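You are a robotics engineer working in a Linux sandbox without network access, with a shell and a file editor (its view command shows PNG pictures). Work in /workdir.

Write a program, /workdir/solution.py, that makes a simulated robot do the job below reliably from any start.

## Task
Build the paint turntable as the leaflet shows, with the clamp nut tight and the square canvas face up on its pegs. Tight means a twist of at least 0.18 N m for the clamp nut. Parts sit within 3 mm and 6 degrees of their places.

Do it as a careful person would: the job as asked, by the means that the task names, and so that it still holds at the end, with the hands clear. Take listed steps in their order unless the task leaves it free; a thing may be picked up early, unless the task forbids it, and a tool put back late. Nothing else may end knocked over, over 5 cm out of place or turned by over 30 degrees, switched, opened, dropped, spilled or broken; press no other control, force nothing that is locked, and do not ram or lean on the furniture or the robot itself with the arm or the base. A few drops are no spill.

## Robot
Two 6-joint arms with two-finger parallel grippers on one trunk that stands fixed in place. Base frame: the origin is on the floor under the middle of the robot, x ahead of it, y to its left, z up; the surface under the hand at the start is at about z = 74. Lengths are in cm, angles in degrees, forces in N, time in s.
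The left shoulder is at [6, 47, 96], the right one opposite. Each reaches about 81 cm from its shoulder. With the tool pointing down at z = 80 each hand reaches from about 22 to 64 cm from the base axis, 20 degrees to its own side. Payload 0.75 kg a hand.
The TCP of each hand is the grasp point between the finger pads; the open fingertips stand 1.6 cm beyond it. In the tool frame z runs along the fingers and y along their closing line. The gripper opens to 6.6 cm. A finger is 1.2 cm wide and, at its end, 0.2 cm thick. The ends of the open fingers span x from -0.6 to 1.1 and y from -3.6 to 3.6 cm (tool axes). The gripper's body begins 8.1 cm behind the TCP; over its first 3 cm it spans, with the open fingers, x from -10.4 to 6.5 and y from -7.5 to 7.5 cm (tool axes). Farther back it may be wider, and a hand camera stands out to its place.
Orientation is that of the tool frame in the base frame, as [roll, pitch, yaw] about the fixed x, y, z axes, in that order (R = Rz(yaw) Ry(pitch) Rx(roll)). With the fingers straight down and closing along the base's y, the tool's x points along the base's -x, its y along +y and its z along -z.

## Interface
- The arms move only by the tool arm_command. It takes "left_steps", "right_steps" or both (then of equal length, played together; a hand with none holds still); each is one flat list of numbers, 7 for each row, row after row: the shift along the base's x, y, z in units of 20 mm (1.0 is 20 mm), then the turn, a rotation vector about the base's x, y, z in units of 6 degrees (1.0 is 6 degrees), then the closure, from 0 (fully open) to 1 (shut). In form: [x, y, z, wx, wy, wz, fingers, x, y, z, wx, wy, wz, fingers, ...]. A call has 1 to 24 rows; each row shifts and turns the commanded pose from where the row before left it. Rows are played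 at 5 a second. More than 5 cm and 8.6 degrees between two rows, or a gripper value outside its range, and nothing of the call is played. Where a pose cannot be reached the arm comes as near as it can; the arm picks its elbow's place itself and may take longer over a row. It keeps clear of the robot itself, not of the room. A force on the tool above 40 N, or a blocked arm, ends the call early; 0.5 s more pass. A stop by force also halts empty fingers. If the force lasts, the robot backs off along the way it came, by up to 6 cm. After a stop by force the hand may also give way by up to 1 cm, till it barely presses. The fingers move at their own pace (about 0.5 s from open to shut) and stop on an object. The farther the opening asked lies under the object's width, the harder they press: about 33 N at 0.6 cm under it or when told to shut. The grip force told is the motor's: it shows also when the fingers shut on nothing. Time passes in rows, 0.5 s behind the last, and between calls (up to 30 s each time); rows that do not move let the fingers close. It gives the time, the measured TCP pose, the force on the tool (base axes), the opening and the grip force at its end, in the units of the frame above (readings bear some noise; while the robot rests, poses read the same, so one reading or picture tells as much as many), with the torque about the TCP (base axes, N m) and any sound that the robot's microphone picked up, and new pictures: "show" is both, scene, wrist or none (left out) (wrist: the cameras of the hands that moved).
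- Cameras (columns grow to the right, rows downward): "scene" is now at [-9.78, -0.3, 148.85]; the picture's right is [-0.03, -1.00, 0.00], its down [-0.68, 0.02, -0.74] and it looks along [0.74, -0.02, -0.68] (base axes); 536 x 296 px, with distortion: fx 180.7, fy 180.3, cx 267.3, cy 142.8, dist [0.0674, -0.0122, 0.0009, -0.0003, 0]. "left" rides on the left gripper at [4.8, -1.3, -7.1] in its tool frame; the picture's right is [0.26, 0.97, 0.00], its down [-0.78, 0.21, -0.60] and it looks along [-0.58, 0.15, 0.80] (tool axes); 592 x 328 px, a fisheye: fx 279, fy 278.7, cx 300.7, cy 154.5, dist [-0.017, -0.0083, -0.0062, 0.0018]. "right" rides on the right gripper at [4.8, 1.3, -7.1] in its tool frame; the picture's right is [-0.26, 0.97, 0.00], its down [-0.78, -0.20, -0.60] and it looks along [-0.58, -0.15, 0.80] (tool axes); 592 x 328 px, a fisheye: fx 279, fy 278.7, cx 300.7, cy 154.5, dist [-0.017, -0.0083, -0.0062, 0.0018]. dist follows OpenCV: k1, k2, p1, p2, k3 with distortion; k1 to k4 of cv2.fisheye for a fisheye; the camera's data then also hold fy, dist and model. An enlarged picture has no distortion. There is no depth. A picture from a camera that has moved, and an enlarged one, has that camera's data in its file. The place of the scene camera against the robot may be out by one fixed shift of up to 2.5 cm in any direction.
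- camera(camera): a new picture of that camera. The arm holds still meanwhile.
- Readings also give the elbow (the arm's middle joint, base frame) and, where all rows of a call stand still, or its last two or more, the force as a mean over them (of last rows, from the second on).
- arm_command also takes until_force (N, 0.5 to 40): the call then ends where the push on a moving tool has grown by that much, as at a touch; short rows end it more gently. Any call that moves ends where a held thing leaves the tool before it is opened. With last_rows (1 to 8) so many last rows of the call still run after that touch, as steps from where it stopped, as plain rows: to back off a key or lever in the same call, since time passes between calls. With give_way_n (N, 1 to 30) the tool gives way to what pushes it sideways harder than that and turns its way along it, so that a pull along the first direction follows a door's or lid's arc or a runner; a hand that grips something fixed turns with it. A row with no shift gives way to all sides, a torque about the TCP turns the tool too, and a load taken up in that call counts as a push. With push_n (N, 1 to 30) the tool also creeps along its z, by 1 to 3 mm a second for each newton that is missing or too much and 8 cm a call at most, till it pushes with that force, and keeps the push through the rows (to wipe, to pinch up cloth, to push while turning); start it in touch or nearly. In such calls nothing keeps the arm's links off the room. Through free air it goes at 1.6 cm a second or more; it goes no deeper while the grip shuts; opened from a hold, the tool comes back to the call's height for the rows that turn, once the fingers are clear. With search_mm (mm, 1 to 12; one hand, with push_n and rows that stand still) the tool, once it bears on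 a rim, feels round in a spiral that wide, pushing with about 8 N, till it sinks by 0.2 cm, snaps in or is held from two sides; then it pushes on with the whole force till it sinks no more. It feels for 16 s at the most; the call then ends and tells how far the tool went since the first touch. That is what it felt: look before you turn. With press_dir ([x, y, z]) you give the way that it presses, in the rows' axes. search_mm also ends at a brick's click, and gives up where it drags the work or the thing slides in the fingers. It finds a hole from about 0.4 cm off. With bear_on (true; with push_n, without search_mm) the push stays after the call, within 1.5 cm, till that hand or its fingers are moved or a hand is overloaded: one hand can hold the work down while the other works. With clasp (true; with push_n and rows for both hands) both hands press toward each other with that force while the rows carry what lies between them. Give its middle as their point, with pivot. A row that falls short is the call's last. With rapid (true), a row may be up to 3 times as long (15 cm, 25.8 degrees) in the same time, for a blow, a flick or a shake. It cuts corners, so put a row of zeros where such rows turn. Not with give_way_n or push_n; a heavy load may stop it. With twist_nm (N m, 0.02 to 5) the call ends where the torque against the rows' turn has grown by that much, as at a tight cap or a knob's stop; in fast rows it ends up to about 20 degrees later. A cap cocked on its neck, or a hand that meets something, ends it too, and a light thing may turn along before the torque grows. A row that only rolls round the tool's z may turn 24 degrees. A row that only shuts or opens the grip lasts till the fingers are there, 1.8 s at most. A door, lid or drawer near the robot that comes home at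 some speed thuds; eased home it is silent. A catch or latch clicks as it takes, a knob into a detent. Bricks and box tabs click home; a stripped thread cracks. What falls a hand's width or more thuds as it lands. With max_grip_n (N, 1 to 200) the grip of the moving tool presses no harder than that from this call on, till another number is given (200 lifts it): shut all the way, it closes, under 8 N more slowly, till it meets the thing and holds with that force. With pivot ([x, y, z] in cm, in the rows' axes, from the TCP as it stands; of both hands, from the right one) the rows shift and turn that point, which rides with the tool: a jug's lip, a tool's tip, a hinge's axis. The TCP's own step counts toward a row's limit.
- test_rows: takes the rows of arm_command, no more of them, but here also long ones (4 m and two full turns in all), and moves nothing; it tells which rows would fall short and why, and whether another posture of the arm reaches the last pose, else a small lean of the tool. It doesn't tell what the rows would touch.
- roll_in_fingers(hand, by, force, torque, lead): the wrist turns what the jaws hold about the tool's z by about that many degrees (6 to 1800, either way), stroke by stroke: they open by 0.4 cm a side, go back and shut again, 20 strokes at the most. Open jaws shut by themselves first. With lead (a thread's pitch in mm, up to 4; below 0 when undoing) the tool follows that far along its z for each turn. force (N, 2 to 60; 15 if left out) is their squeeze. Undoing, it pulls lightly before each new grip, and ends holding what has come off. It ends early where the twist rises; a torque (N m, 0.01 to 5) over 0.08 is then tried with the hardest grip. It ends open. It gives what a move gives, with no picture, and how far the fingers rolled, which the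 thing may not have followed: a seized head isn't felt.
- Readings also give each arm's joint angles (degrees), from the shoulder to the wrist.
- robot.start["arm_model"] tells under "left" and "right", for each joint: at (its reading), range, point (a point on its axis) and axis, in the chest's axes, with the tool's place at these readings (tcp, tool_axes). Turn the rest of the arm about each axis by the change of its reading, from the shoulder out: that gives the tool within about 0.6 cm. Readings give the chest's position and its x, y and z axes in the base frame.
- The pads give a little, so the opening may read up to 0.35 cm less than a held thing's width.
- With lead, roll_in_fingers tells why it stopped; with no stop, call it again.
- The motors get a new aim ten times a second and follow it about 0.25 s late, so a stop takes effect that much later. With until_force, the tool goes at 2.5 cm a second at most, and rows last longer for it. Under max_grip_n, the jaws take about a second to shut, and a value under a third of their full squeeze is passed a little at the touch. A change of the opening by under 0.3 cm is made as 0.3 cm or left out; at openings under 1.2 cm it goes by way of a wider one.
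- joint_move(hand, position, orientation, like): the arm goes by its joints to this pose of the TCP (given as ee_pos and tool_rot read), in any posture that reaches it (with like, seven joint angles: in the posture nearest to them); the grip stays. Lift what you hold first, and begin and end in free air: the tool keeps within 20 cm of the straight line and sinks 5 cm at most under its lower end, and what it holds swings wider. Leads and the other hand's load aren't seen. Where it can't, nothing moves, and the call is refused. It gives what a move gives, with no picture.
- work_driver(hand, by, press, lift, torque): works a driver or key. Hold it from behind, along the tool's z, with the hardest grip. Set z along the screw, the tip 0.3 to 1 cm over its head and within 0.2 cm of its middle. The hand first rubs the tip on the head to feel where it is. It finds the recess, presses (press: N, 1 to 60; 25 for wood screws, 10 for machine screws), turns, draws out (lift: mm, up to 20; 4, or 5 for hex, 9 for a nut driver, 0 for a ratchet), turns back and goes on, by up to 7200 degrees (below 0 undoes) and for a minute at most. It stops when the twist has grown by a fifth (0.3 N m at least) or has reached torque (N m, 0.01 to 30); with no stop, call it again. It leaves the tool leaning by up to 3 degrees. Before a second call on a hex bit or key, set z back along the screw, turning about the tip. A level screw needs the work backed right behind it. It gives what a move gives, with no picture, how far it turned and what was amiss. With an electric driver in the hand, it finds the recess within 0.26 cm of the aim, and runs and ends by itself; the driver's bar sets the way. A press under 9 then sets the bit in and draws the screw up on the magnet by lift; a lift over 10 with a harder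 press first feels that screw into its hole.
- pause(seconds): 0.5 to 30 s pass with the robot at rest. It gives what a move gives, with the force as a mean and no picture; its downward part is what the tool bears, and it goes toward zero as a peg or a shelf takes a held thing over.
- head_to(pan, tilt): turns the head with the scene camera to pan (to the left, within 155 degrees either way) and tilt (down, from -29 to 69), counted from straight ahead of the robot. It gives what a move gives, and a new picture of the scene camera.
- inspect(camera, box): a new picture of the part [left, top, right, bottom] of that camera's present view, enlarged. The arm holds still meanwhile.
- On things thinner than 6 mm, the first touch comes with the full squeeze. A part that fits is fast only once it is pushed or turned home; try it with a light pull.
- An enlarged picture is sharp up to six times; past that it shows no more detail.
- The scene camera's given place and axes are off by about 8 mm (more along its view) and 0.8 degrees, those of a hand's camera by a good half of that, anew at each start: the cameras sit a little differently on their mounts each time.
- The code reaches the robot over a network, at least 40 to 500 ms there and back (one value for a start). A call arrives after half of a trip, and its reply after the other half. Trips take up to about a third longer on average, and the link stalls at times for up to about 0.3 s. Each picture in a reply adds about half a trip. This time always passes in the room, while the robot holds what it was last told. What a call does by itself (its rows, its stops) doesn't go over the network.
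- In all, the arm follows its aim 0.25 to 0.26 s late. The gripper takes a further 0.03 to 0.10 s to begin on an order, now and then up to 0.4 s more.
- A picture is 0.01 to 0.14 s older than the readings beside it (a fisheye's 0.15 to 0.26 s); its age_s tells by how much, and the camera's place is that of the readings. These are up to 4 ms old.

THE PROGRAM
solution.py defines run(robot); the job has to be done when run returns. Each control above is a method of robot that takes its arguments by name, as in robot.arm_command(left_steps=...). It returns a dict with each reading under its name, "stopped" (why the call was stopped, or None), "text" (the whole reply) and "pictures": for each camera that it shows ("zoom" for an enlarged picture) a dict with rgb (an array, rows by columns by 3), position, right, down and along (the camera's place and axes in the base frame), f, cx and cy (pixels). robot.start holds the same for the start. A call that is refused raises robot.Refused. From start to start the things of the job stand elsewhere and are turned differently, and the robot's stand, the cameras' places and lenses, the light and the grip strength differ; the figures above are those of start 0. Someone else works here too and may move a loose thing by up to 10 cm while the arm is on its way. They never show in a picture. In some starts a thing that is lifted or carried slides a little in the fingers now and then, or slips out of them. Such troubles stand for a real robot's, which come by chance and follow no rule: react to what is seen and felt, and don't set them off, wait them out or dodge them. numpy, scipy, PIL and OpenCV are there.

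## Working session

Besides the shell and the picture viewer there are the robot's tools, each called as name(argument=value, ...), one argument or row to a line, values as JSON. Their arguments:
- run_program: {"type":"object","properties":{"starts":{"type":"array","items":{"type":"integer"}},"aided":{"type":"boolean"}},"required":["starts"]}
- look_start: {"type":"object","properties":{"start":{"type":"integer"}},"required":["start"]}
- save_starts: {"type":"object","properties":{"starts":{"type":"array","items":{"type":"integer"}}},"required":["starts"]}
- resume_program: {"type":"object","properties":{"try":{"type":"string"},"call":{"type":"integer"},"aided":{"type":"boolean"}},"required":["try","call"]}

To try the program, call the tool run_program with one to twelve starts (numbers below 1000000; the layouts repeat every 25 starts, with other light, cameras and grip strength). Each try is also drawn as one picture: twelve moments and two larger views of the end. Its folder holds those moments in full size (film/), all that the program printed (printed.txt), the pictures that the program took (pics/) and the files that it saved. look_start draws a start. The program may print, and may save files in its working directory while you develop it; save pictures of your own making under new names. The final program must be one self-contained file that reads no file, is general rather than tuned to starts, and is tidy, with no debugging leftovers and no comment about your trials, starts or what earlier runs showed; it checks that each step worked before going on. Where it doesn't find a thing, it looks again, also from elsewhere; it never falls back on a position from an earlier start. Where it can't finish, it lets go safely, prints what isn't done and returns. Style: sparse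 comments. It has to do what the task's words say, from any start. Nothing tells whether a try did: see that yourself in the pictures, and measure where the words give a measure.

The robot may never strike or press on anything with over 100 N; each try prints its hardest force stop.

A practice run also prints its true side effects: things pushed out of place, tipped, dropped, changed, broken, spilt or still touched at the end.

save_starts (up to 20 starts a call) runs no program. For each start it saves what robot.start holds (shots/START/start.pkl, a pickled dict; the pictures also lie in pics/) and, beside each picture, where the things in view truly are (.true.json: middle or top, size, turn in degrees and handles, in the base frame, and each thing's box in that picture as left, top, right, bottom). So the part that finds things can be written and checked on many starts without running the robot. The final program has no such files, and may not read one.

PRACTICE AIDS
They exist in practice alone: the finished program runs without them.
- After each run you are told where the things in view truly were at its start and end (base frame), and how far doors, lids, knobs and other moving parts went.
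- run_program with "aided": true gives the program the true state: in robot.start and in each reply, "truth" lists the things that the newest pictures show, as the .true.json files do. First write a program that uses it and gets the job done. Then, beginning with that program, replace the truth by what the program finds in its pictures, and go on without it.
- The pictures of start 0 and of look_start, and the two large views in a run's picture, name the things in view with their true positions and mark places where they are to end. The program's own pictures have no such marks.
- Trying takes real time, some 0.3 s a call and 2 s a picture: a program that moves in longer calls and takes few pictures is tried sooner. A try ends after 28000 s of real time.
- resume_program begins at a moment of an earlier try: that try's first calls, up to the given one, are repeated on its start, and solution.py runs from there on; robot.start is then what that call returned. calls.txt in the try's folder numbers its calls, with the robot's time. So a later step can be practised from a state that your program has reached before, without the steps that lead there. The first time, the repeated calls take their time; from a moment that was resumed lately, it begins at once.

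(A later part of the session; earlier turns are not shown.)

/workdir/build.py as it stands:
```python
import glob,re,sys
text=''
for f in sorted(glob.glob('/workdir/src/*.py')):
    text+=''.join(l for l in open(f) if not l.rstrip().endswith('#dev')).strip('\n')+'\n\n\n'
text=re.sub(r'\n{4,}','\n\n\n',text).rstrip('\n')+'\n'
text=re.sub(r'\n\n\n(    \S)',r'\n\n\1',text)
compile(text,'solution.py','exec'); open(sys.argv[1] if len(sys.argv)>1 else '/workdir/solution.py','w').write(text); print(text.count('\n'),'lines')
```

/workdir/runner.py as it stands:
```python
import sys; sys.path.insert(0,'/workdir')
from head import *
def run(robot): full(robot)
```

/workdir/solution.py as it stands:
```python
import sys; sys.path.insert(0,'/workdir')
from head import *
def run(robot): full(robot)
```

```bash
cd /workdir && cat src/i_build.py
```

```text
# ---------------------------------------------------------------- building

Leg = collections.namedtuple("Leg", "thing hand G tool seat by T")


class Builder(Handler):

    def stages(self, thing):
        """Free places where a part may be set down for another grip."""
        kind, found = thing.kind, []
        spots = [apply(self.base, [x, y, 0]) for x, y in ((-10.5, 5.5), (-11, -1), (-5.5, 10.5), (-7.5, 7.5), (-8, 2), (2, 11))]
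        spots += [apply(self.ground.board, [x, y, 0]) for x, y in ((-6, 20), (-5, 29), (-4, 38), (4, 24), (4, 34))]
        tilts = [] if kind is PEG else [np.eye(3)]
        if kind is PEG or kind is HUB and thing.T[2, 2] < 0.7:
            tilts += [turn(EZ * a * DEG) @ kind.rests[-1 if kind is PEG else 1] for a in range(0, 360, 60)]
        if kind.long:
            tilts = [turn(EZ * a * DEG) for a in (0, 45, 90, 135)]
        bodies = [body for body in self.bodies(thing) if body[0] not in (TABLE_MODEL, BOARD_MODEL, PLATE_MODEL)]
        for R in tilts:
            fitting = []
            for spot in spots:
                T = self.ground.dropped(kind, pose(spot - R @ kind.middle, R))
                cloud = apply(T, kind.cloud)
                if np.ptp(self.ground.height(cloud * 1.0)) == 0 and clearance(np.c_[cloud, np.full(len(cloud), 1.2)][None], bodies)[0] > 0:
                    fitting.append(T)
            found += fitting if len(tilts) == 1 else fitting[:2] + fitting[2:][-2:]
        return found

    def route(self, kind, goals):
        """The first leg of the cheapest way to bring a part of this kind to any goal (a seat, and a turn of the turntable)."""
        known = {}

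        def costs(node, hand, thing):
            if (id(node), hand) not in known:
                seat, by, T = node
                known[id(node), hand] = self.ways(hand, kind, T, 0.6 if seat else 1.2, None, thing, by)
            return known[id(node), hand]

        def legs(a, b, thing):
            for hand in self.hands:
                if np.isfinite(costs(a, hand, thing)[0]).any():
                    put, tools = costs(b, hand, thing)
                    total = costs(a, hand, thing)[0] + (1.5 * put + self.bother(hand, *b) if b[0] else put + 1.5)
                    yield total.min(), Leg(thing, hand, kind.grasps[total.argmin()], tools[total.argmin()], *b)

        ends = [(seat, by, self.place_of(seat, by)) for seat, by in goals]
        starts = [(thing, (None, 0.0, thing.T)) for thing in self.found(kind)]
        best = min([option for thing, start in starts for end in ends for option in legs(start, end, thing)] + [(np.inf, None)], key=first)
        if best[0] < 4.5 or not starts or kind not in LOOSE:
            return best[1]
        thing, start = min(starts, key=lambda item: min(costs(item[1], hand, item[0])[0].min() for hand in self.hands))
        waiting = [(None, 0.0, T) for T in self.stages(thing)]
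        reached, (cost, leg, node) = {}, (0.0, None, start)
        while cost + 1.5 < best[0]:
            for other in waiting:
                for more, step in legs(node, other, thing):
                    if cost + more < reached.get(id(other), (np.inf,))[0]:
                        reached[id(other)] = cost + more, leg or step, other
            if not reached:
                break
            cost, leg, node = reached.pop(id(min(reached.values(), key=first)[2]))
            waiting = [other for other in waiting if other is not node]
            best = min([best] + [(cost + more, leg) for end in ends for more, _ in legs(node, end, thing)], key=first)
        print('route', best[0], len(known))  #dev
        return best[1]

    def snatch(self, thing):
        """A leg that takes a part by any grasp, only to set it down elsewhere."""
        grasps = thing.kind.grasps + SLANTING_GRASPS.get(thing.kind, [])
        slant = 0.15 * np.maximum(np.arange(len(grasps)) - len(thing.kind.grasps), 0)
        totals = [(self.ways(hand, thing.kind, thing.T, 1.2, grasps, thing)[0] + slant, hand) for hand in self.hands]
        total, hand = min(totals, key=lambda item: item[0].min())
        print('snatch', thing.kind.name, total)  #dev
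        return Leg(thing, hand, grasps[total.argmin()], None, None, 0.0, None) if np.isfinite(total.min()) else None

    def detour(self, thing):
        """A leg that sets aside a part which has no way to its seat, or else a neighbour that hinders the hand."""
        leg, things = self.snatch(thing), self.things
        neighbours = [other for other in things if other is not thing and other.kind in LOOSE]
        for other in sorted(neighbours, key=lambda other: np.linalg.norm(other.middle - thing.middle))[:3]:
            if leg is None:
                self.things = [kept for kept in things if kept is not other]
                hinders, self.things = self.snatch(thing), things
                leg = hinders and self.snatch(other)
        return leg

    def rakings(self, hand, thing):
        """Ways for shut fingers to draw one end of a lying arm toward the shoulder: cost, and tool poses."""
        end = min((apply(thing.T, [x, 0, ARM_HEIGHT / 2]) for x in (-7.4, 7.4)), key=lambda end: np.linalg.norm(end - hand.shoulder))
        way = flat(heading(thing.T[:3, 0]) + np.pi / 2)
        way *= np.sign(way @ (hand.shoulder - end))
        tips = end + np.outer(np.linspace(-3.3, 2.1, 10), way)
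        tips[:, 2] = [self.ground.height(tip + lattice(0.9, 0.9, 0.9, 0)).max() + 0.48 for tip in tips]
        for lean, swivel, roll in itertools.product(range(0, 40, 3), (-30, -15, 0, 15, 30), (-90, 0, 90)):
            R = tool_axes(heading(end - hand.shoulder) + swivel * DEG, lean * DEG) @ about_z(roll * DEG)
            tools = [pose(tip - R @ FINGERTIP, R) for tip in [tips[0] + 4 * EZ, *tips, tips[-1] + 4 * EZ]]
            joints = [hand.joints(T) for T in tools]
            strain = max(hand.strain(q) for q in joints)
            if strain < 1:
                spare, free = self.room(hand, joints, hand.shape(0.0), self.standing() + self.rotor_bodies(), self.lying(thing))
                behind, = self.room(hand, joints[:2], hand.shape(0.0), [(thing.kind.solid, thing.T)])
                if min(spare.min(), behind.min()) > 0:
                    yield 2 * strain - 4 * R[:, 2] @ way + 3 * ramp(free.min(), 1.0, -0.5) + ramp(behind.min(), 0.8, 0.1), tools

    def rake(self, thing):
        """Swings an arm that no grip can reach into a better place."""
        kind, hand = thing.kind, min(self.hands, key=lambda hand: np.linalg.norm(thing.middle - hand.shoulder))
        self.hover(hand, thing.middle, 9)
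        before = thing.middle
        if not self.spot(hand.look(), thing, 13):
            raise Trouble(f"the {kind.name} is not where it was")
        if np.linalg.norm(thing.middle - before) > 2:
            return
        cost, tools = min([*self.rakings(hand, thing), (np.inf, None)], key=first)
        print('rake', cost, tools and tools[1])  #dev
        if tools is None:
            raise Trouble(f"the {kind.name} is out of reach")
        hand.closure = 1.0
        self.travel(hand, tools[0])
        hand.settle(tools[1], 0.15, weight=(1, 1, 1.5, 1, 1, 1), tries=4)
        hand.go(*tools[2:-1], step=1.0, free=False)
        hand.go(shifted(tools[-3], 0.3 * EZ), tools[-1], step=1.5)
        self.survey()

    def set_aside(self, hand):
        """Sets the held part down on any free place, as level as the grip allows."""
        kind, options = hand.held.kind, [(np.inf, None, None)]
        for T, roll in itertools.product(self.stages(Thing(kind, hand.T @ hand.held.T)), (0, -10, 10, -20, 20, -32, 32)):
            T = self.ground.dropped(kind, T @ pose(R=turn(EX * roll * DEG)))
            (cost,), (tool,) = self.ways(hand, kind, T, 0.9 + hand.crooked(), [inv(hand.held.T)])
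            options.append((cost + abs(roll) / 10, T, tool))
        cost, T, tool = min(options, key=first)
        print('set aside', cost, T)  #dev
        if np.isinf(cost):
            raise Trouble(f"there is no place to set the {kind.name} down")
        self.put_down(hand, T, tool)

    def bother(self, hand, seat, by, T):
        """The further cost of a goal: for turning the turntable, for a hole that the nut hides, and for a wall's slant."""
        outward, home = (point - self.base[:3, 3] for point in (T[:3, 3], hand.shoulder))
        behind = seat.kind is PEG and abs(wrap(heading(outward) - heading(home))) > 125 * DEG
        return (0.7 + 0.2 * abs(by)) * (by != 0) + 2 * behind + 3 * angle_between(seat.T[:3, 2], EZ) * (seat.kind is WALL)

    def goals(self, seats):
        """For each eighth of a turn the seat that gets there soonest, and the turn that it takes."""
        kind, found = seats[0].kind, {}
        period = 8 if kind is PEG else 4 if kind.long else 2
        for k in (0, 1, -1, 2, -2, 3, -3, 4):
            for seat in seats:
                found.setdefault((round(heading(seat.T[:3, 0]) / (45 * DEG)) + k) % period, (seat, k * 45 * DEG))
        return list(found.values())

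    def fetch(self, seats):
        """Takes a part so that it can be put in one of the seats, turning the turntable or changing the grip on the way."""
        kind, turns = seats[0].kind, 2 * (seats[0].kind in (BLUE, WASHER, NUT, PEG))
        if self.leg and self.leg.hand.held:
            return self.leg
        for _ in range(10):
            if kind in LOOSE and not self.found(kind):
                self.hunt(kind)
            if kind not in LOOSE and sum(thing.kind is kind for thing in self.things) < self.wanted(kind):
                self.hunt_panel(kind)
            if not self.found(kind):
                self.ghosts = []
                raise Trouble(f"the {kind.name} is not to be found")
            leg = self.route(kind, self.goals(seats) if turns else [(seat, 0.0) for seat in seats])
            if leg is None and kind in LOOSE:
                leg = self.detour(self.found(kind)[0])
            if leg is None and kind in (YELLOW, BLUE):
                self.rake(self.found(kind)[0])
                continue
            if leg is None and not (turns and np.linalg.norm(self.found(kind)[0].middle - self.base[:3, 3]) < 16):
                raise Trouble(f"the {kind.name} is out of reach")
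            if leg: print('leg', kind.name, leg.hand.name, leg.G[:3,3], *(() if leg.T is None else ('lean %.0f' % np.degrees(angle_between(leg.tool[:3,2],-EZ)), bool(leg.seat), np.degrees(leg.by), leg.T[:3,3])))  #dev
            if leg is None or leg.by:
                self.turn_to(heading(self.rotor[:3, 0]) + (leg.by if leg else 40 * DEG), 8 * DEG)
                turns -= 1
                continue
            if kind in LOOSE:
                self.park(self.other(leg.hand))
            if not self.pick(leg.hand, leg.thing, leg.G):
                continue
            if leg.T is None or leg.hand.crooked():
                self.set_aside(leg.hand)
            elif leg.seat is None:
                self.put_down(leg.hand, leg.T, leg.tool)
            else:
                self.leg = leg
                return leg
        raise Trouble(f"the {kind.name} cannot be taken")

    def place_of(self, seat, by=0.0):
        return self.base @ self.rotor @ spin(by) @ seat.T if seat.turning else self.base @ seat.T

    def measure(self, hand, seat):
        """Measures the held part and its seat in the same pictures."""
        kind, T = hand.held.kind, hand.T @ hand.held.T
        if kind not in LOOSE:
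            views = self.witnesses()
            self.last_view, self.last_wide = views[0], views[-1]  #dev
            if self.check_load(hand, views, self.rotor_bodies() + self.fixed_bodies() + self.lying(), 0.3, 2 * DEG) < 0.3:
                raise Trouble(f"the {kind.name} is not to be seen in the fingers")
            self.last_view, self.last_wide = views[0], views[-1]  #dev
            return
        mouth = apply(self.place_of(seat), EZ * seat.rims[0])
        part = lattice(1.8, 1.8, 1.8, 0) + kind.middle if kind.long else kind.solid.bounds.corners * 1.2
        wide, near = hand.look(), hand.look(np.vstack([apply(T, part), mouth + lattice(1.5, 1.5, 1.5, 0)]))
        self.check_load(hand, [wide, near] if kind.long else [near], self.rotor_bodies())
        self.check_base(hand, [wide] if seat.turning else [wide, near])
        if seat.turning:
            self.check_rotor(hand, [near] if len(self.on_rotor) == 1 else [wide, near], 10 * DEG)
        self.last_view, self.last_wide = near, wide  #dev

    def aim(self, hand, seat):
        """The tool pose that seats the held part, how high the part stands over its seat, and whether it is in."""
        self.measure(hand, seat)
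        self.note('', hand, seat)  #dev
        tool = self.aimed(hand, self.place_of(seat))
        feet = apply(hand.held.T, seat.kind.feet)
        misses = (apply(hand.T, feet) - apply(tool, feet)) @ level(self.place_of(seat), 0)[:3, :3]
        height = misses[:, 2].max()
        return tool, height, height < seat.safe and np.abs(misses[:, :2]).max() < 1 or (np.abs(misses) < seat.mouth).all()

    def insert(self, hand, seat, tool):
        """Sets the held part into its seat. It is lifted and aimed anew when it lands on the rim, but never once it is in."""
        self.travel(hand, shifted(self.aimed(hand, self.place_of(seat), tool), EZ * (seat.entry + (1.8 if seat.kind in LOOSE else 2.8))))
        if seat.kind is PEG:
            hand.fingers(0, LIGHT_GRIP)
        (tool, height, _), probe = self.aim(hand, seat), max(seat.rest, seat.safe - 0.5)
        if seat.entry > seat.rims[0]:
            hand.settle(shifted(tool, EZ * (seat.entry + 0.45)), 0.14, hand.held.T[:3, 3])
            self.lower(hand, shifted(tool, EZ * (seat.rims[0] + 0.4)), seat.entry - seat.rims[0] - 0.4)
        for attempt in range(14):
            rim, room = (seat.rims[0], 0.45) if height > seat.rims[0] - 0.25 or len(seat.rims) == 1 else (seat.rims[1], 0.33)
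            if attempt or seat.entry == seat.rims[0]:
                hand.settle(shifted(tool, EZ * (rim + room)), 0.12, hand.held.T[:3, 3], (1, 1, 0.3 + 0.4 * bool(attempt)) + seat.kind.lever)
            tool = self.aim(hand, seat)[0]
            aside = flat(2.4 * attempt) * 0.025 * np.sqrt(max(attempt - 2, 0))
            self.lower(hand, shifted(tool, aside + probe * EZ), rim - probe)
            tool, height, entered = self.aim(hand, seat)
            if entered:
                if height > seat.rest + 0.2:
                    self.lower(hand, shifted(tool, seat.rest * EZ), np.inf)
                return
        raise Trouble(f"the {seat.kind.name} does not go in")

    def note(self, *what):  #dev
        pass  #dev
  #dev
    def shoves(self, hand, by):
        """Ways for shut fingers to push an arm round by an angle: cost, and tool poses from behind the arm to its end."""
        way, shape = np.sign(by), hand.shape(0.0)
        bare = shape * [1, 1, 1, 0]
        still = self.standing() + self.lying()
        arms = [heading(self.base[:3, :3] @ self.rotor[:3, :3] @ thing.T[:3, 0]) + side
                for thing in self.on_rotor if thing.kind.long for side in (0, np.pi)]
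        for arm, lean, swivel in itertools.product(arms, (0, 12, 24, 36), (0, -25, 25)):
            R = tool_axes(heading(self.base[:3, 3] - hand.shoulder) + swivel * DEG, lean * DEG)

            def tool(angle):
                return pose(apply(self.base, 5.0 * EZ) + 7.7 * flat(angle) - R @ FINGERTIP, R)

            ends = [hand.joints(tool(arm + by - way * a * DEG)) for a in range(42, 5, -2)]
            if max(hand.strain(ends[0]), hand.strain(ends[-1])) > 1:
                continue
            touching = self.room(hand, ends, bare, self.rotor_bodies(by))[0] < 0
            lag = (43 - 2 * touching.argmax()) * DEG
            turned = np.linspace(-way * 12 * DEG, by, int(abs(by) / (10 * DEG)) + 3)
            tools = [tool(arm + a - way * lag) for a in turned]
            joints = [hand.joints(T) for T in tools]
            strain = max(hand.strain(q) for q in joints + [hand.joints(shifted(tools[k], 6 * EZ)) for k in (0, -1)])
            if touching[0] or not touching.any() or strain > 1:
                continue
            ahead = [self.room(hand, [q], shape, self.rotor_bodies(a + way * 12 * DEG))[0] for q, a in zip(joints, turned)]
            spare = min(self.room(hand, joints, shape, still)[0].min(), np.min(ahead))
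            if spare > 0.2:
                yield 3 * strain + lean / 40 + 2 * ramp(spare, 1.0, 0.2) + 2 * lag, tools

    def sight_rotor(self, hand, scope):
        """Measures the turntable, and tells its two arms apart by their colours."""
        view = hand.look()
        self.check_base(hand, [view])
        if len(self.on_rotor) == 1:
            view = hand.look(apply(self.base @ self.rotor, HUB_MODEL.bounds.corners))
        score = self.check_rotor(hand, [view], scope if len(self.on_rotor) == 2 else min(scope, 46 * DEG))
        if len(self.on_rotor) > 2:
            along = np.array([(x, 0, FLANGE + ARM_HEIGHT) for x in np.arange(-8.4, 8.5, 0.4) if abs(x) > 2])
            blueness = []
            for angle in (0, np.pi / 2):
                uv = view.pixels(apply(self.base @ self.rotor @ spin(angle), along))
                colour = np.log(view.sample(view.rgb, uv[None])[0][view.usable(uv)] + 6.0)
                blueness.append(np.median(colour[:, 2] - colour[:, 0]) if len(colour) > 4 else 0)
            if blueness[0] > blueness[1] + 0.3:
                self.rotor = self.rotor @ spin(np.pi / 2)
                for thing in self.on_rotor:
                    thing.T = spin(-np.pi / 2 * (thing.kind is PEG)) @ thing.T
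        return score

    def turn_to(self, angle, within, period=2 * np.pi):
        """Pushes the turntable round till its yellow arm points the given way."""
        for _ in range(12):
            by = wrap(angle - heading(self.rotor[:3, 0]), period)
            if abs(by) < within:
                return
            for most in np.array([100, 70, 45, 25]) * DEG:
                by = np.clip(by, -most, most)
                options = [(*shove, hand) for hand in self.hands for shove in self.shoves(hand, by - np.sign(by) * DEG)]
                if options:
                    break
            else:
                raise Trouble("no hand can push the turntable round")
            cost, tools, hand = min(options, key=first)
            print('shove', np.degrees(by), hand.name, cost, len(options))  #dev
            self.park(self.other(hand))
            hand.closure = 1.0
            self.travel(hand, shifted(tools[0], 6 * EZ))
            hand.go(*tools, step=1.2, free=False)
            hand.go(nudged(tools[-1], 0.7 * offset(tools[-2], tools[-1])), shifted(tools[-2], 7 * EZ), step=1.5, free=False)
            self.rotor = self.rotor @ spin(by)
            hand.fingers(OPENING)
            self.sight_rotor(hand, 44 * DEG)
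        raise Trouble("the turntable does not stay where it is turned")
```

```bash
cd /workdir && cp runner.py solution.py && python build.py tmp/sol.py && python tools/names.py tmp/sol.py | tail -5; rm -rf tmp/src_075; cp -r src tmp/src_075
```

```text
2460 lines
unused local views in review
unused globals ['POST_MODEL', 'filled', 'grasp', 'height', 'run']
unused methods []
unused attrs {'grip_force'}
longest line 144
```

run_program(
  starts=[57,61,31,33,35,27],
  aided=true,
)

```text
start 57: the program ran to its end; ended at 1698 s after 814 calls; force stops 0; side effects: none; picture: runs/075_start57/film.png
truly, at the start (base frame, cm): thrust bearing middle [28.5, 39.2, 75.3], turned -114.0 degrees; turntable hub middle [50.0, 43.7, 76.5], turned -111.0 degrees; turntable arm middle [41.7, 14.4, 75.5], turned 174.0 degrees; turntable arm middle [56.9, 28.1, 75.5], turned 22.0 degrees; thick washer middle [62.3, 19.1, 75.1], turned 180.0 degrees; canvas peg middle [44.8, 36.0, 77.0], turned 145.0 degrees; canvas peg middle [29.3, 26.1, 77.0], turned 112.0 degrees; canvas peg middle [28.1, 1.7, 76.1], turned -134.0 degrees; canvas peg middle [40.6, 19.9, 77.0], turned 109.0 degrees; square canvas middle [45.8, -41.5, 82.5], turned -90.0 degrees; splash wall middle [45.8, -21.8, 80.4], turned 0.0 degrees; splash wall middle [45.8, -26.3, 80.4], turned 0.0 degrees; splash wall middle [45.8, -30.8, 80.4], turned 0.0 degrees; splash wall middle [45.8, -35.3, 80.4], turned 0.0 degrees; clamp nut middle [35.7, 33.6, 75.5], turned -122.0 degrees; turntable base middle [45.8, -4.0, 77.2], turned -90.0 degrees
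truly, at the end (base frame, cm): thrust bearing middle [45.8, -4.0, 77.2], turned 75.0 degrees; turntable hub middle [45.8, -4.0, 80.3], turned -140.0 degrees; turntable arm middle [45.8, -4.0, 80.8], turned -136.0 degrees; turntable arm middle [45.8, -4.0, 80.8], turned -46.0 degrees; canvas peg middle [41.2, -8.5, 82.4], turned 39.0 degrees; canvas peg middle [50.4, 0.5, 82.4], turned -67.0 degrees; canvas peg middle [50.3, -8.6, 82.4], turned -121.0 degrees; canvas peg middle [41.4, 0.6, 82.4], turned 161.0 degrees; square canvas middle [45.7, -4.0, 84.4], turned 180.0 degrees; splash wall middle [32.9, -3.9, 81.6], turned 90.0 degrees; splash wall middle [58.7, -4.0, 81.6], turned 90.0 degrees; splash wall middle [45.7, 8.9, 81.6], turned 0.0 degrees; splash wall middle [45.8, -16.9, 81.6], turned 0.0 degrees; clamp nut middle [45.8, -4.0, 82.5], turned -44.0 degrees
The turntable is built.
calls 814 clock 1697.5 real 2404 cpu 188 mem 631

start 61: the program ran to its end; ended at 338 s after 186 calls; force stops 0; side effects: none; picture: runs/075_start61/film.png
truly, at the start (base frame, cm): thrust bearing middle [38.8, 32.5, 75.4], turned 48.0 degrees; turntable hub middle [66.8, 31.2, 76.4], turned 26.0 degrees; turntable arm middle [49.8, 26.0, 75.5], turned -90.0 degrees; turntable arm middle [53.8, 13.7, 75.5], turned 4.0 degrees; thick washer middle [43.8, 23.8, 75.1], turned 51.0 degrees; canvas peg middle [55.6, 34.3, 77.0], turned -119.0 degrees; canvas peg middle [28.1, 38.8, 76.1], turned -179.0 degrees; canvas peg middle [61.4, 19.7, 77.0], turned 55.0 degrees; canvas peg middle [58.9, 25.0, 77.0], turned 149.0 degrees; square canvas middle [45.8, -41.6, 82.5], turned -90.0 degrees; splash wall middle [45.8, -21.9, 80.4], turned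 0.0 degrees; splash wall middle [45.8, -26.4, 80.4], turned 0.0 degrees; splash wall middle [45.8, -30.9, 80.4], turned 0.0 degrees; splash wall middle [45.8, -35.4, 80.4], turned 0.0 degrees; clamp nut middle [46.5, 40.6, 75.3], turned 77.0 degrees; turntable base middle [45.8, -4.0, 77.2], turned -90.0 degrees
truly, at the end (base frame, cm): thrust bearing middle [45.8, -4.0, 77.2], turned 105.0 degrees; turntable hub middle [66.8, 31.2, 76.4], turned 26.0 degrees; turntable arm middle [49.8, 26.0, 75.5], turned -90.0 degrees; turntable arm middle [53.8, 13.7, 75.5], turned 4.0 degrees; thick washer middle [43.8, 23.8, 75.1], turned 51.0 degrees; canvas peg middle [55.6, 34.3, 77.0], turned -119.0 degrees; canvas peg middle [28.1, 38.8, 76.1], turned -179.0 degrees; canvas peg middle [61.4, 19.7, 77.0], turned 55.0 degrees; canvas peg middle [58.9, 25.0, 77.0], turned 149.0 degrees; square canvas middle [45.8, -41.6, 82.5], turned -90.0 degrees; splash wall middle [45.8, -21.8, 80.4], turned 0.0 degrees; splash wall middle [45.8, -26.3, 80.4], turned 0.0 degrees; splash wall middle [45.8, -30.8, 80.4], turned 0.0 degrees; splash wall middle [45.8, -35.3, 80.4], turned 0.0 degrees; clamp nut middle [46.5, 40.6, 75.3], turned 77.0 degrees
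Setback: the hub is out of reach
Setback: the hub is out of reach
Setback: the hub is out of reach
Setback: the hub is out of reach
Setback: the hub is out of reach
Setback: the hub is out of reach
Setback: the hub is out of reach
Not done: the hub is not fitted; the yellow arm is not fitted; the blue arm is not fitted; the washer is not f
calls 186 clock 338.3 real 400 cpu 96 mem 409

start 31: the program ran to its end; ended at 1429 s after 851 calls; force stops 0; side effects: none; picture: runs/075_start31/film.png
truly, at the start (base frame, cm): thrust bearing middle [30.5, 41.1, 75.0], turned 23.0 degrees; turntable hub middle [42.7, 43.2, 76.5], turned 12.0 degrees; turntable arm middle [63.5, 30.5, 75.2], turned 91.0 degrees; turntable arm middle [56.8, 26.0, 75.5], turned -90.0 degrees; thick washer middle [54.2, 38.3, 75.1], turned 166.0 degrees; canvas peg middle [28.3, 18.8, 76.1], turned -52.0 degrees; canvas peg middle [47.5, 15.0, 77.0], turned -120.0 degrees; canvas peg middle [28.1, 35.5, 76.1], turned -130.0 degrees; canvas peg middle [49.5, 32.3, 77.0], turned -140.0 degrees; square canvas middle [45.8, -41.6, 82.5], turned -90.0 degrees; splash wall middle [45.8, -21.9, 80.4], turned 0.0 degrees; splash wall middle [45.8, -26.4, 80.4], turned 0.0 degrees; splash wall middle [45.8, -30.9, 80.4], turned 0.0 degrees; splash wall middle [45.8, -35.4, 80.4], turned 0.0 degrees; clamp nut middle [45.8, 27.1, 75.5], turned -169.0 degrees; turntable base middle [45.8, -4.0, 77.2], turned -90.0 degrees
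truly, at the end (base frame, cm): thrust bearing middle [45.8, -4.0, 77.2], turned -105.0 degrees; turntable hub middle [45.8, -4.0, 80.3], turned 131.0 degrees; turntable arm middle [45.8, -4.0, 80.8], turned 45.0 degrees; turntable arm middle [45.8, -4.0, 80.8], turned 135.0 degrees; thick washer middle [45.7, -4.1, 81.6], turned -148.0 degrees; canvas peg middle [41.2, 0.5, 82.4], turned 126.0 degrees; canvas peg middle [50.3, -8.5, 82.4], turned 54.0 degrees; canvas peg middle [50.2, 0.5, 82.4], turned 52.0 degrees; square canvas middle [45.8, -4.2, 84.4], turned -180.0 degrees; splash wall middle [33.1, -4.2, 81.6], turned 90.0 degrees; splash wall middle [45.8, 8.8, 81.6], turned 0.0 degrees; splash wall middle [58.7, -4.1, 81.6], turned 90.0 degrees; splash wall middle [45.9, -16.8, 81.6], turned 0.0 degrees; clamp nut middle [45.8, -4.0, 82.5], turned -77.0 degrees
The turntable is built.
calls 851 clock 1429.2 real 2156 cpu 201 mem 672

start 33: the program ran to its end; ended at 1294 s after 765 calls; force stops 0; side effects: none; picture: runs/075_start33/film.png
truly, at the start (base frame, cm): thrust bearing middle [50.0, 15.3, 75.4], turned 106.0 degrees; turntable hub middle [62.2, 37.5, 77.5], turned 26.0 degrees; turntable arm middle [54.8, 26.0, 75.5], turned -90.0 degrees; turntable arm middle [60.5, 24.2, 75.5], turned 87.0 degrees; thick washer middle [43.9, 35.3, 75.1], turned 83.0 degrees; canvas peg middle [35.5, 38.6, 77.0], turned -172.0 degrees; canvas peg middle [32.9, 6.6, 76.1], turned 18.0 degrees; canvas peg middle [35.0, 25.9, 77.0], turned 33.0 degrees; canvas peg middle [35.6, 16.0, 77.0], turned 176.0 degrees; square canvas middle [50.8, -41.6, 82.5], turned -90.0 degrees; splash wall middle [50.8, -21.9, 80.4], turned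 0.0 degrees; splash wall middle [50.8, -26.4, 80.4], turned 0.0 degrees; splash wall middle [50.8, -30.9, 80.4], turned 0.0 degrees; splash wall middle [50.8, -35.4, 80.4], turned 0.0 degrees; clamp nut middle [66.6, 30.1, 75.5], turned 33.0 degrees; turntable base middle [50.8, -4.0, 77.2], turned -90.0 degrees
truly, at the end (base frame, cm): thrust bearing middle [50.7, -4.1, 77.2], turned 165.0 degrees; turntable hub middle [50.8, -4.0, 80.3], turned -138.0 degrees; turntable arm middle [50.8, -4.0, 80.8], turned -135.0 degrees; turntable arm middle [50.8, -4.0, 80.8], turned -44.0 degrees; thick washer middle [50.7, -4.1, 81.6], turned 172.0 degrees; canvas peg middle [46.3, -8.6, 82.4], turned 7.0 degrees; canvas peg middle [55.3, 0.5, 82.4], turned 152.0 degrees; canvas peg middle [46.2, 0.4, 82.4], turned -26.0 degrees; square canvas middle [50.7, -4.1, 84.4], turned -179.0 degrees; splash wall middle [37.9, -4.1, 81.6], turned 90.0 degrees; splash wall middle [50.9, 8.7, 81.6], turned 0.0 degrees; splash wall middle [50.9, -16.8, 81.6], turned 0.0 degrees; splash wall middle [63.7, -4.1, 81.6], turned 90.0 degrees; clamp nut middle [50.8, -4.0, 82.5], turned -161.0 degrees
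The turntable is built.
calls 765 clock 1293.5 real 1966 cpu 163 mem 665

start 35: the program ran to its end; ended at 263 s after 133 calls; force stops 0; side effects: none; picture: runs/075_start35/film.png
truly, at the start (base frame, cm): thrust bearing middle [63.4, 8.0, 75.1], turned -11.0 degrees; turntable hub middle [43.0, 13.1, 77.5], turned -49.0 degrees; turntable arm middle [62.3, 22.0, 75.5], turned -101.0 degrees; turntable arm middle [54.0, 11.0, 75.5], turned 69.0 degrees; thick washer middle [36.1, 25.9, 75.1], turned -144.0 degrees; canvas peg middle [45.1, 21.1, 77.0], turned 111.0 degrees; canvas peg middle [30.1, 27.4, 77.0], turned 12.0 degrees; canvas peg middle [29.6, 6.7, 77.0], turned 88.0 degrees; canvas peg middle [29.3, 16.9, 77.0], turned 32.0 degrees; square canvas middle [45.8, -51.5, 82.5], turned -90.0 degrees; splash wall middle [45.8, -31.8, 80.4], turned 0.0 degrees; splash wall middle [45.8, -36.3, 80.4], turned 0.0 degrees; splash wall middle [45.8, -40.8, 80.4], turned 0.0 degrees; splash wall middle [45.8, -45.3, 80.4], turned 0.0 degrees; clamp nut middle [53.0, 29.4, 75.5], turned -98.0 degrees; turntable base middle [45.8, -14.0, 77.2], turned -90.0 degrees
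truly, at the end (base frame, cm): thrust bearing middle [69.8, 14.9, 74.5], turned -107.0 degrees; turntable hub middle [43.0, 13.1, 77.5], turned -49.0 degrees; turntable arm middle [62.3, 22.0, 75.5], turned -101.0 degrees; turntable arm middle [54.0, 11.0, 75.5], turned 69.0 degrees; thick washer middle [36.1, 25.9, 75.1], turned -144.0 degrees; canvas peg middle [45.1, 21.1, 77.0], turned 111.0 degrees; canvas peg middle [30.1, 27.4, 77.0], turned 12.0 degrees; canvas peg middle [29.6, 6.7, 77.0], turned 88.0 degrees; canvas peg middle [29.3, 16.9, 77.0], turned 32.0 degrees; square canvas middle [45.8, -51.5, 82.5], turned -90.0 degrees; splash wall middle [45.8, -31.8, 80.4], turned 0.0 degrees; splash wall middle [45.8, -36.3, 80.4], turned 0.0 degrees; splash wall middle [45.8, -40.8, 80.4], turned 0.0 degrees; splash wall middle [45.8, -45.3, 80.4], turned 0.0 degrees; clamp nut middle [53.0, 29.4, 75.5], turned -98.0 degrees
Setback: the left arm was stopped: stopped in row 4 (left hand): the held thing left the tool; the commanded p
Setback: the thrust bearing is out of reach
Setback: the thrust bearing is out of reach
Setback: the thrust bearing is out of reach
Setback: the thrust bearing is out of reach
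Setback: the thrust bearing is out of reach
Setback: the thrust bearing is out of reach
Not done: the thrust bearing is not pressed home; the hub is not fitted; the yellow arm is not fitted; the blu
calls 133 clock 262.4 real 292 cpu 115 mem 458

start 27: the program ran to its end; ended at 1491 s after 881 calls; force stops 0; side effects: none; picture: runs/075_start27/film.png
truly, at the start (base frame, cm): thrust bearing middle [45.0, 27.4, 75.4], turned 21.0 degrees; turntable hub middle [51.7, 27.4, 77.5], turned -104.0 degrees; turntable arm middle [59.8, 29.8, 75.5], turned -74.0 degrees; turntable arm middle [68.6, 23.9, 75.5], turned 96.0 degrees; thick washer middle [38.3, 38.5, 74.9], turned -24.0 degrees; canvas peg middle [49.1, 36.3, 77.0], turned -147.0 degrees; canvas peg middle [37.9, 1.1, 76.1], turned -142.0 degrees; canvas peg middle [43.3, 14.4, 77.0], turned 55.0 degrees; canvas peg middle [45.5, 40.7, 76.1], turned -66.0 degrees; square canvas middle [55.8, -41.6, 82.5], turned -90.0 degrees; splash wall middle [55.8, -21.9, 80.4], turned 0.0 degrees; splash wall middle [55.8, -26.4, 80.4], turned 0.0 degrees; splash wall middle [55.8, -30.9, 80.4], turned 0.0 degrees; splash wall middle [55.8, -35.4, 80.4], turned 0.0 degrees; clamp nut middle [38.3, 26.5, 75.4], turned 154.0 degrees; turntable base middle [55.8, -4.0, 77.2], turned -90.0 degrees
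truly, at the end (base frame, cm): thrust bearing middle [55.8, -4.0, 77.2], turned 58.0 degrees; turntable hub middle [55.8, -4.0, 80.3], turned 40.0 degrees; turntable arm middle [55.8, -4.0, 80.8], turned -136.0 degrees; turntable arm middle [55.8, -4.0, 80.8], turned -46.0 degrees; thick washer middle [55.8, -4.0, 81.6], turned -20.0 degrees; canvas peg middle [51.1, -8.4, 82.4], turned -119.0 degrees; canvas peg middle [60.5, 0.4, 82.4], turned -4.0 degrees; canvas peg middle [60.3, -8.6, 82.4], turned 149.0 degrees; canvas peg middle [51.4, 0.6, 82.4], turned -127.0 degrees; square canvas middle [55.8, -4.1, 84.4], turned 179.0 degrees; splash wall middle [68.7, -4.0, 81.6], turned 90.0 degrees; splash wall middle [43.0, -4.0, 81.6], turned 90.0 degrees; splash wall middle [55.9, 8.8, 81.6], turned 0.0 degrees; splash wall middle [55.9, -16.7, 81.6], turned 0.0 degrees; clamp nut middle [55.8, -4.0, 82.5], turned 100.0 degrees
Setback: no clear way for the right hand
Setback: no clear way for the right hand
The turntable is built.
calls 881 clock 1491.0 real 2164 cpu 189 mem 757
```

```bash
cd /workdir && cat tmp/brief.py; cut -c1-220 runs/075_start61/log.txt | head -60; echo ======; cut -c1-220 runs/075_start35/log.txt | head -50
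```

```text
import sys,re
for f in sys.argv[1:]:
    print('==',f); out=[]; last=0
    for l in open(f+'/log.txt'):
        l=l.rstrip()
        m=re.match(r' \* (\d+)\s+(.*?) \[(.*?)\]',l)
        if m:
            v=[float(x) for x in m.group(3).split()]
            out.append('(%.2f %.1f %.0f)'%((v[0]**2+v[1]**2)**.5,v[2],(v[3]**2+v[4]**2)**.5)); continue
        if l.startswith('leg'): out.append('\n'+re.sub(r'\[.*?\]','',l)[4:].replace('  ',' '))
        elif l.startswith('Setback'): out.append('\n!! '+l[9:75])
        elif l.startswith('## '): out.append('\n'+' '.join(l.split()[2:5:2]))
        elif l.startswith('shove'): out.append('\nshove %.0f %s'%(float(l.split()[1]),l.split()[2]))
        elif l.startswith('rake'): out.append('\nrake')
        elif 'sight_part' in l: out.append('h'+l.split(' h ')[1][:5])
        elif l.startswith('Traceback'): out.append('\nTRACEBACK')
    print(' '.join(out))
   survey thru[39.2 32.6 75.3]0.80 yell[50.2 26.  75.4]0.76 blue[54.3 13.8 75.3]0.72 wash[44.2 23.9 75.1]0.68 peg[61.8 19.7 77. ]0.59 peg[28.5 38.9 76.1]0.58 peg[59.3 25.  77. ]0.50 clam[46.8 40.5 75.4]0.47 peg[56.1 34.3
## checkpoint s0 call 54 clock 102.9
leg thrust bearing left [-0.5   0.    1.98] lean 34 True 0.0 [45.97 -3.98 76.7 ]
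   spot 57 thrust bearing True 0.77[38.68 32.98 75.48] tilt 1[([38.8, 32.5, 75.4], 48.0, 0)] 0.2s
   spot 57 washer False 0.68[44.16 23.86 75.15] tilt 2[([43.8, 23.8, 75.1], 51.0, 0)] 0.1s
   spot 57 peg True 0.85[27.78 39.6  76.23] tilt 1[([28.1, 38.8, 76.1], -179.0, 0)] 0.5s
   spot 57 clamp nut True 0.71[46.34 40.95 75.49] tilt 30[([46.5, 40.6, 75.3], 77.0, 28)] 0.1s
   spot 60 thrust bearing True 0.74[38.56 32.08 75.48] tilt 1[([38.8, 32.5, 75.4], 48.0, 0)] 0.2s
   pick 66 True gap 3.01 score 0.64 crooked False [ 0.09  0.1  -0.24  0.42 -0.5  -0.39] 23.9s
   check_base 0.63[ 0.32  0.1   0.21  0.61 -0.54  0.19] 0.6s
 * 70  thrust bearing [-0.58 -0.13  4.43 -0.25  0.46  0.  ] 0.61 gap 3.01 [45.69 -4.04 81.84] [([45.2, -4.1, 81.6], 105.0, 0)]
   check_base 0.63[ 0.32  0.05  0.19  0.55 -0.48  0.11] 0.6s
 * 73  thrust bearing [ 0.05 -0.05  3.15 -0.24 -0.27 -0.  ] 0.60 gap 3.01 [46.32 -4.   80.54] [([45.8, -4.0, 80.3], 105.0, 1)]
   check_base 0.58[ 0.34  0.06  0.2   0.65 -0.43  0.11] 0.2s
 * 86  thrust bearing [ 0.04 -0.07  2.63 -0.59 -0.21 -0.01] 0.61 gap 3.01 [46.33 -4.02 80.03] [([45.8, -4.0, 79.8], 105.0, 1)]
   check_base 0.60[ 0.21  0.11  0.18  0.68 -0.46  0.16] 0.2s
   sight_part 93 thrust bearing h 2.65 score 0.66[([45.8, -4.0, 79.8], 105.0, 0)] 1.7s
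   check_base 0.63[ 0.01 -0.08  0.07 -0.06  0.18 -0.03] 0.2s
   sight_part 97 thrust bearing h 2.59 score 0.64[([45.8, -4.0, 79.8], 105.0, 0)] 1.5s
   press 0.17 64.1s
   check_base 0.64[ 0.03 -0.09  0.09  0.04  0.06  0.02] 0.2s
   sight_part 125 thrust bearing h -0.04 score 0.50[([45.8, -4.0, 77.2], 105.0, 0)] 1.8s
## checkpoint s1 call 125 clock 229.6
route inf 2
snatch hub [inf inf inf inf inf inf inf inf inf inf inf inf inf inf inf inf inf]
snatch hub [inf inf inf inf inf inf inf inf inf inf inf inf inf inf inf inf inf]
snatch hub [inf inf inf inf inf inf inf inf inf inf inf inf inf inf inf inf inf]
snatch hub [inf inf inf inf inf inf inf inf inf inf inf inf inf inf inf inf inf]
Setback: the hub is out of reach
witness 0.77 2755 [ 0.02  0.02  0.   -0.01 -0.    0.02]
   survey yell[50.2 26.  75.4]0.77 blue[54.3 13.8 75.3]0.72 wash[44.2 23.9 75.1]0.69 peg[28.5 38.9 76.1]0.60 peg[61.8 19.7 77. ]0.58 peg[59.3 25.  77. ]0.51 clam[46.8 40.5 75.4]0.47 peg[56.1 34.3 77. ]0.43 hub[67.3 31.2 
route inf 2
snatch hub [inf inf inf inf inf inf inf inf inf inf inf inf inf inf inf inf inf]
snatch hub [inf inf inf inf inf inf inf inf inf inf inf inf inf inf inf inf inf]
snatch hub [inf inf inf inf inf inf inf inf inf inf inf inf inf inf inf inf inf]
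snatch hub [inf inf inf inf inf inf inf inf inf inf inf inf inf inf inf inf inf]
Setback: the hub is out of reach
witness 0.76 2755 [ 0.   -0.    0.   -0.01 -0.    0.01]
   survey yell[50.2 26.  75.4]0.76 blue[54.3 13.8 75.3]0.72 wash[44.2 23.9 75.2]0.69 peg[61.8 19.7 77. ]0.59 peg[28.5 38.9 76.1]0.59 peg[59.3 25.  77. ]0.50 clam[46.8 40.5 75.4]0.47 peg[56.1 34.3 77. ]0.44 hub[67.3 31.2 
route inf 2
snatch hub [inf inf inf inf inf inf inf inf inf inf inf inf inf inf inf inf inf]
snatch hub [inf inf inf inf inf inf inf inf inf inf inf inf inf inf inf inf inf]
snatch hub [inf inf inf inf inf inf inf inf inf inf inf inf inf inf inf inf inf]
snatch hub [inf inf inf inf inf inf inf inf inf inf inf inf inf inf inf inf inf]
Setback: the hub is out of reach
witness 0.77 2755 [-0.    0.    0.   -0.01 -0.   -0.  ]
   survey yell[50.2 26.  75.4]0.76 blue[54.3 13.8 75.3]0.72 wash[44.2 23.9 75.2]0.69 peg[28.5 38.9 76.1]0.60 peg[61.8 19.7 77. ]0.58 peg[59.3 25.  77. ]0.49 clam[47.  40.7 75.2]0.47 peg[56.1 34.3 77. ]0.42 hub[67.3 31.2 
route inf 2
snatch hub [inf inf inf inf inf inf inf inf inf inf inf inf inf inf inf inf inf]
snatch hub [inf inf inf inf inf inf inf inf inf inf inf inf inf inf inf inf inf]
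snatch hub [inf inf inf inf inf inf inf inf inf inf inf inf inf inf inf inf inf]
snatch hub [inf inf inf inf inf inf inf inf inf inf inf inf inf inf inf inf inf]
Setback: the hub is out of reach
witness 0.76 2755 [ 0.   -0.    0.   -0.01 -0.   -0.01]
   survey yell[50.2 26.  75.4]0.76 blue[54.3 13.8 75.3]0.71 wash[44.2 23.9 75.1]0.69 peg[61.8 19.7 77. ]0.58 peg[28.5 39.  76.1]0.57 peg[59.3 25.  77. ]0.49 clam[47.  40.7 75.3]0.48 peg[56.1 34.3 77. ]0.43 hub[67.3 31.2 
route inf 2
snatch hub [inf inf inf inf inf inf inf inf inf inf inf inf inf inf inf inf inf]
snatch hub [inf inf inf inf inf inf inf inf inf inf inf inf inf inf inf inf inf]
snatch hub [inf inf inf inf inf inf inf inf inf inf inf inf inf inf inf inf inf]
snatch hub [inf inf inf inf inf inf inf inf inf inf inf inf inf inf inf inf inf]
======
   survey yell[62.6 22.2 75.4]0.83 hub[43.2 13.3 77.5]0.70 clam[53.3 29.6 75.5]0.62 peg[29.7  6.9 77.1]0.57 peg[29.5 17.1 77.1]0.57 wash[36.3 26.1 75.1]0.57 peg[30.3 27.7 77. ]0.55 thru[63.7  8.2 75.1]0.51 peg[45.4 21.3 
## checkpoint s0 call 54 clock 97.9
route inf 2
snatch thrust bearing [ inf  inf  inf  inf  inf  inf  inf  inf  inf  inf  inf  inf 3.91 4.55 5.24  inf  inf  inf  inf  inf  inf  inf  inf]
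leg thrust bearing left [-0.78  0.    1.56]
   spot 57 thrust bearing True 0.74[63.69  8.28 75.38] tilt 26[([63.4, 8.0, 75.1], -11.0, 26)] 0.7s
   spot 57 blue arm False 0.39[54.25 11.24 75.45] tilt 1[([54.0, 11.0, 75.5], 69.0, 0)] 0.3s
   spot 59 thrust bearing True 0.66[63.72  8.26 75.46] tilt 26[([63.4, 8.0, 75.1], -11.0, 26)] 0.4s
   pick 65 True gap 3.0 score 0.60 crooked False [ 0.01 -0.07  0.51  0.12 -1.9  -0.31] 17.7s
set aside 1.115577675952805 [[ 1.    0.    0.   42.01]
 [ 0.    1.    0.   24.21]
 [ 0.    0.    1.   74.9 ]
 [ 0.    0.    0.    1.  ]]
   STOP 66 stopped in row 4 (left hand): the held thing left the tool; the commanded pose is now the measured one
Setback: the left arm was stopped: stopped in row 4 (left hand): the held thing left the tool; the commanded pose is now the measured one
witness 0.69 2216 [ 0.    0.    0.   -0.   -0.    0.01]
   survey yell[62.6 22.2 75.4]0.82 hub[43.3 13.3 77.5]0.71 clam[53.3 29.6 75.5]0.63 peg[29.5 17.1 77.1]0.58 peg[30.3 27.7 77. ]0.56 wash[36.3 26.1 75.1]0.56 peg[29.7  6.9 77.1]0.56 peg[45.4 21.3 77. ]0.49 thru[64.1  7.8 
route inf 2
snatch thrust bearing [ inf  inf  inf  inf  inf  inf  inf  inf  inf  inf  inf 4.8  5.11  inf  inf  inf  inf  inf  inf  inf  inf  inf  inf]
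leg thrust bearing left [-0.74  0.    1.62]
   spot 79 thrust bearing False 0.48[64.07  7.79 75.09] tilt 19[] 0.3s
   spot 79 thrust bearing True 0.60[69.62 13.76 74.58] tilt 5[([69.8, 14.9, 74.5], -107.0, 0)] 0.4s
   pick 79 False 5.6s
route inf 2
snatch thrust bearing [inf inf inf inf inf inf inf inf inf inf inf inf inf inf inf inf inf inf inf inf inf inf inf]
snatch thrust bearing [inf inf inf inf inf inf inf inf inf inf inf inf inf inf inf inf inf inf inf inf inf inf inf]
snatch thrust bearing [inf inf inf inf inf inf inf inf inf inf inf inf inf inf inf inf inf inf inf inf inf inf inf]
snatch thrust bearing [inf inf inf inf inf inf inf inf inf inf inf inf inf inf inf inf inf inf inf inf inf inf inf]
Setback: the thrust bearing is out of reach
witness 0.69 2216 [-0.  0.  0. -0. -0.  0.]
   survey yell[62.6 22.2 75.4]0.82 hub[43.2 13.3 77.5]0.70 clam[53.3 29.6 75.5]0.63 peg[29.5 17.1 77.1]0.58 peg[29.7  6.9 77.1]0.56 wash[36.3 26.1 75.1]0.56 peg[30.3 27.7 77. ]0.55 peg[45.4 21.3 77. ]0.49 blue[54.3 11.2 
route inf 2
snatch thrust bearing [inf inf inf inf inf inf inf inf inf inf inf inf inf inf inf inf inf inf inf inf inf inf inf]
snatch thrust bearing [inf inf inf inf inf inf inf inf inf inf inf inf inf inf inf inf inf inf inf inf inf inf inf]
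snatch thrust bearing [inf inf inf inf inf inf inf inf inf inf inf inf inf inf inf inf inf inf inf inf inf inf inf]
snatch thrust bearing [inf inf inf inf inf inf inf inf inf inf inf inf inf inf inf inf inf inf inf inf inf inf inf]
Setback: the thrust bearing is out of reach
witness 0.68 2216 [ 0.    0.    0.   -0.   -0.01  0.01]
   survey yell[62.6 22.2 75.4]0.83 hub[43.3 13.3 77.5]0.71 peg[29.5 17.1 77.1]0.58 peg[29.7  6.9 77.1]0.57 peg[30.3 27.7 77. ]0.57 wash[36.3 26.1 75.1]0.56 peg[45.4 21.3 77. ]0.49 blue[54.3 11.2 75.4]0.38 clam[53.3 29.6 
route inf 2
snatch thrust bearing [inf inf inf inf inf inf inf inf inf inf inf inf inf inf inf inf inf inf inf inf inf inf inf]
snatch thrust bearing [inf inf inf inf inf inf inf inf inf inf inf inf inf inf inf inf inf inf inf inf inf inf inf]
snatch thrust bearing [inf inf inf inf inf inf inf inf inf inf inf inf inf inf inf inf inf inf inf inf inf inf inf]
snatch thrust bearing [inf inf inf inf inf inf inf inf inf inf inf inf inf inf inf inf inf inf inf inf inf inf inf]
Setback: the thrust bearing is out of reach
witness 0.68 2216 [-0.   -0.    0.   -0.   -0.01  0.  ]
   survey yell[62.6 22.2 75.4]0.83 hub[43.2 13.3 77.6]0.70 clam[53.3 29.6 75.5]0.63 peg[29.5 17.1 77.1]0.58 peg[29.7  6.9 77.1]0.56 wash[36.3 26.1 75.1]0.56 peg[30.3 27.7 77. ]0.56 peg[45.4 21.3 77. ]0.50 blue[54.3 11.2 
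route inf 2
snatch thrust bearing [inf inf inf inf inf inf inf inf inf inf inf inf inf inf inf inf inf inf inf inf inf inf inf]
snatch thrust bearing [inf inf inf inf inf inf inf inf inf inf inf inf inf inf inf inf inf inf inf inf inf inf inf]
```

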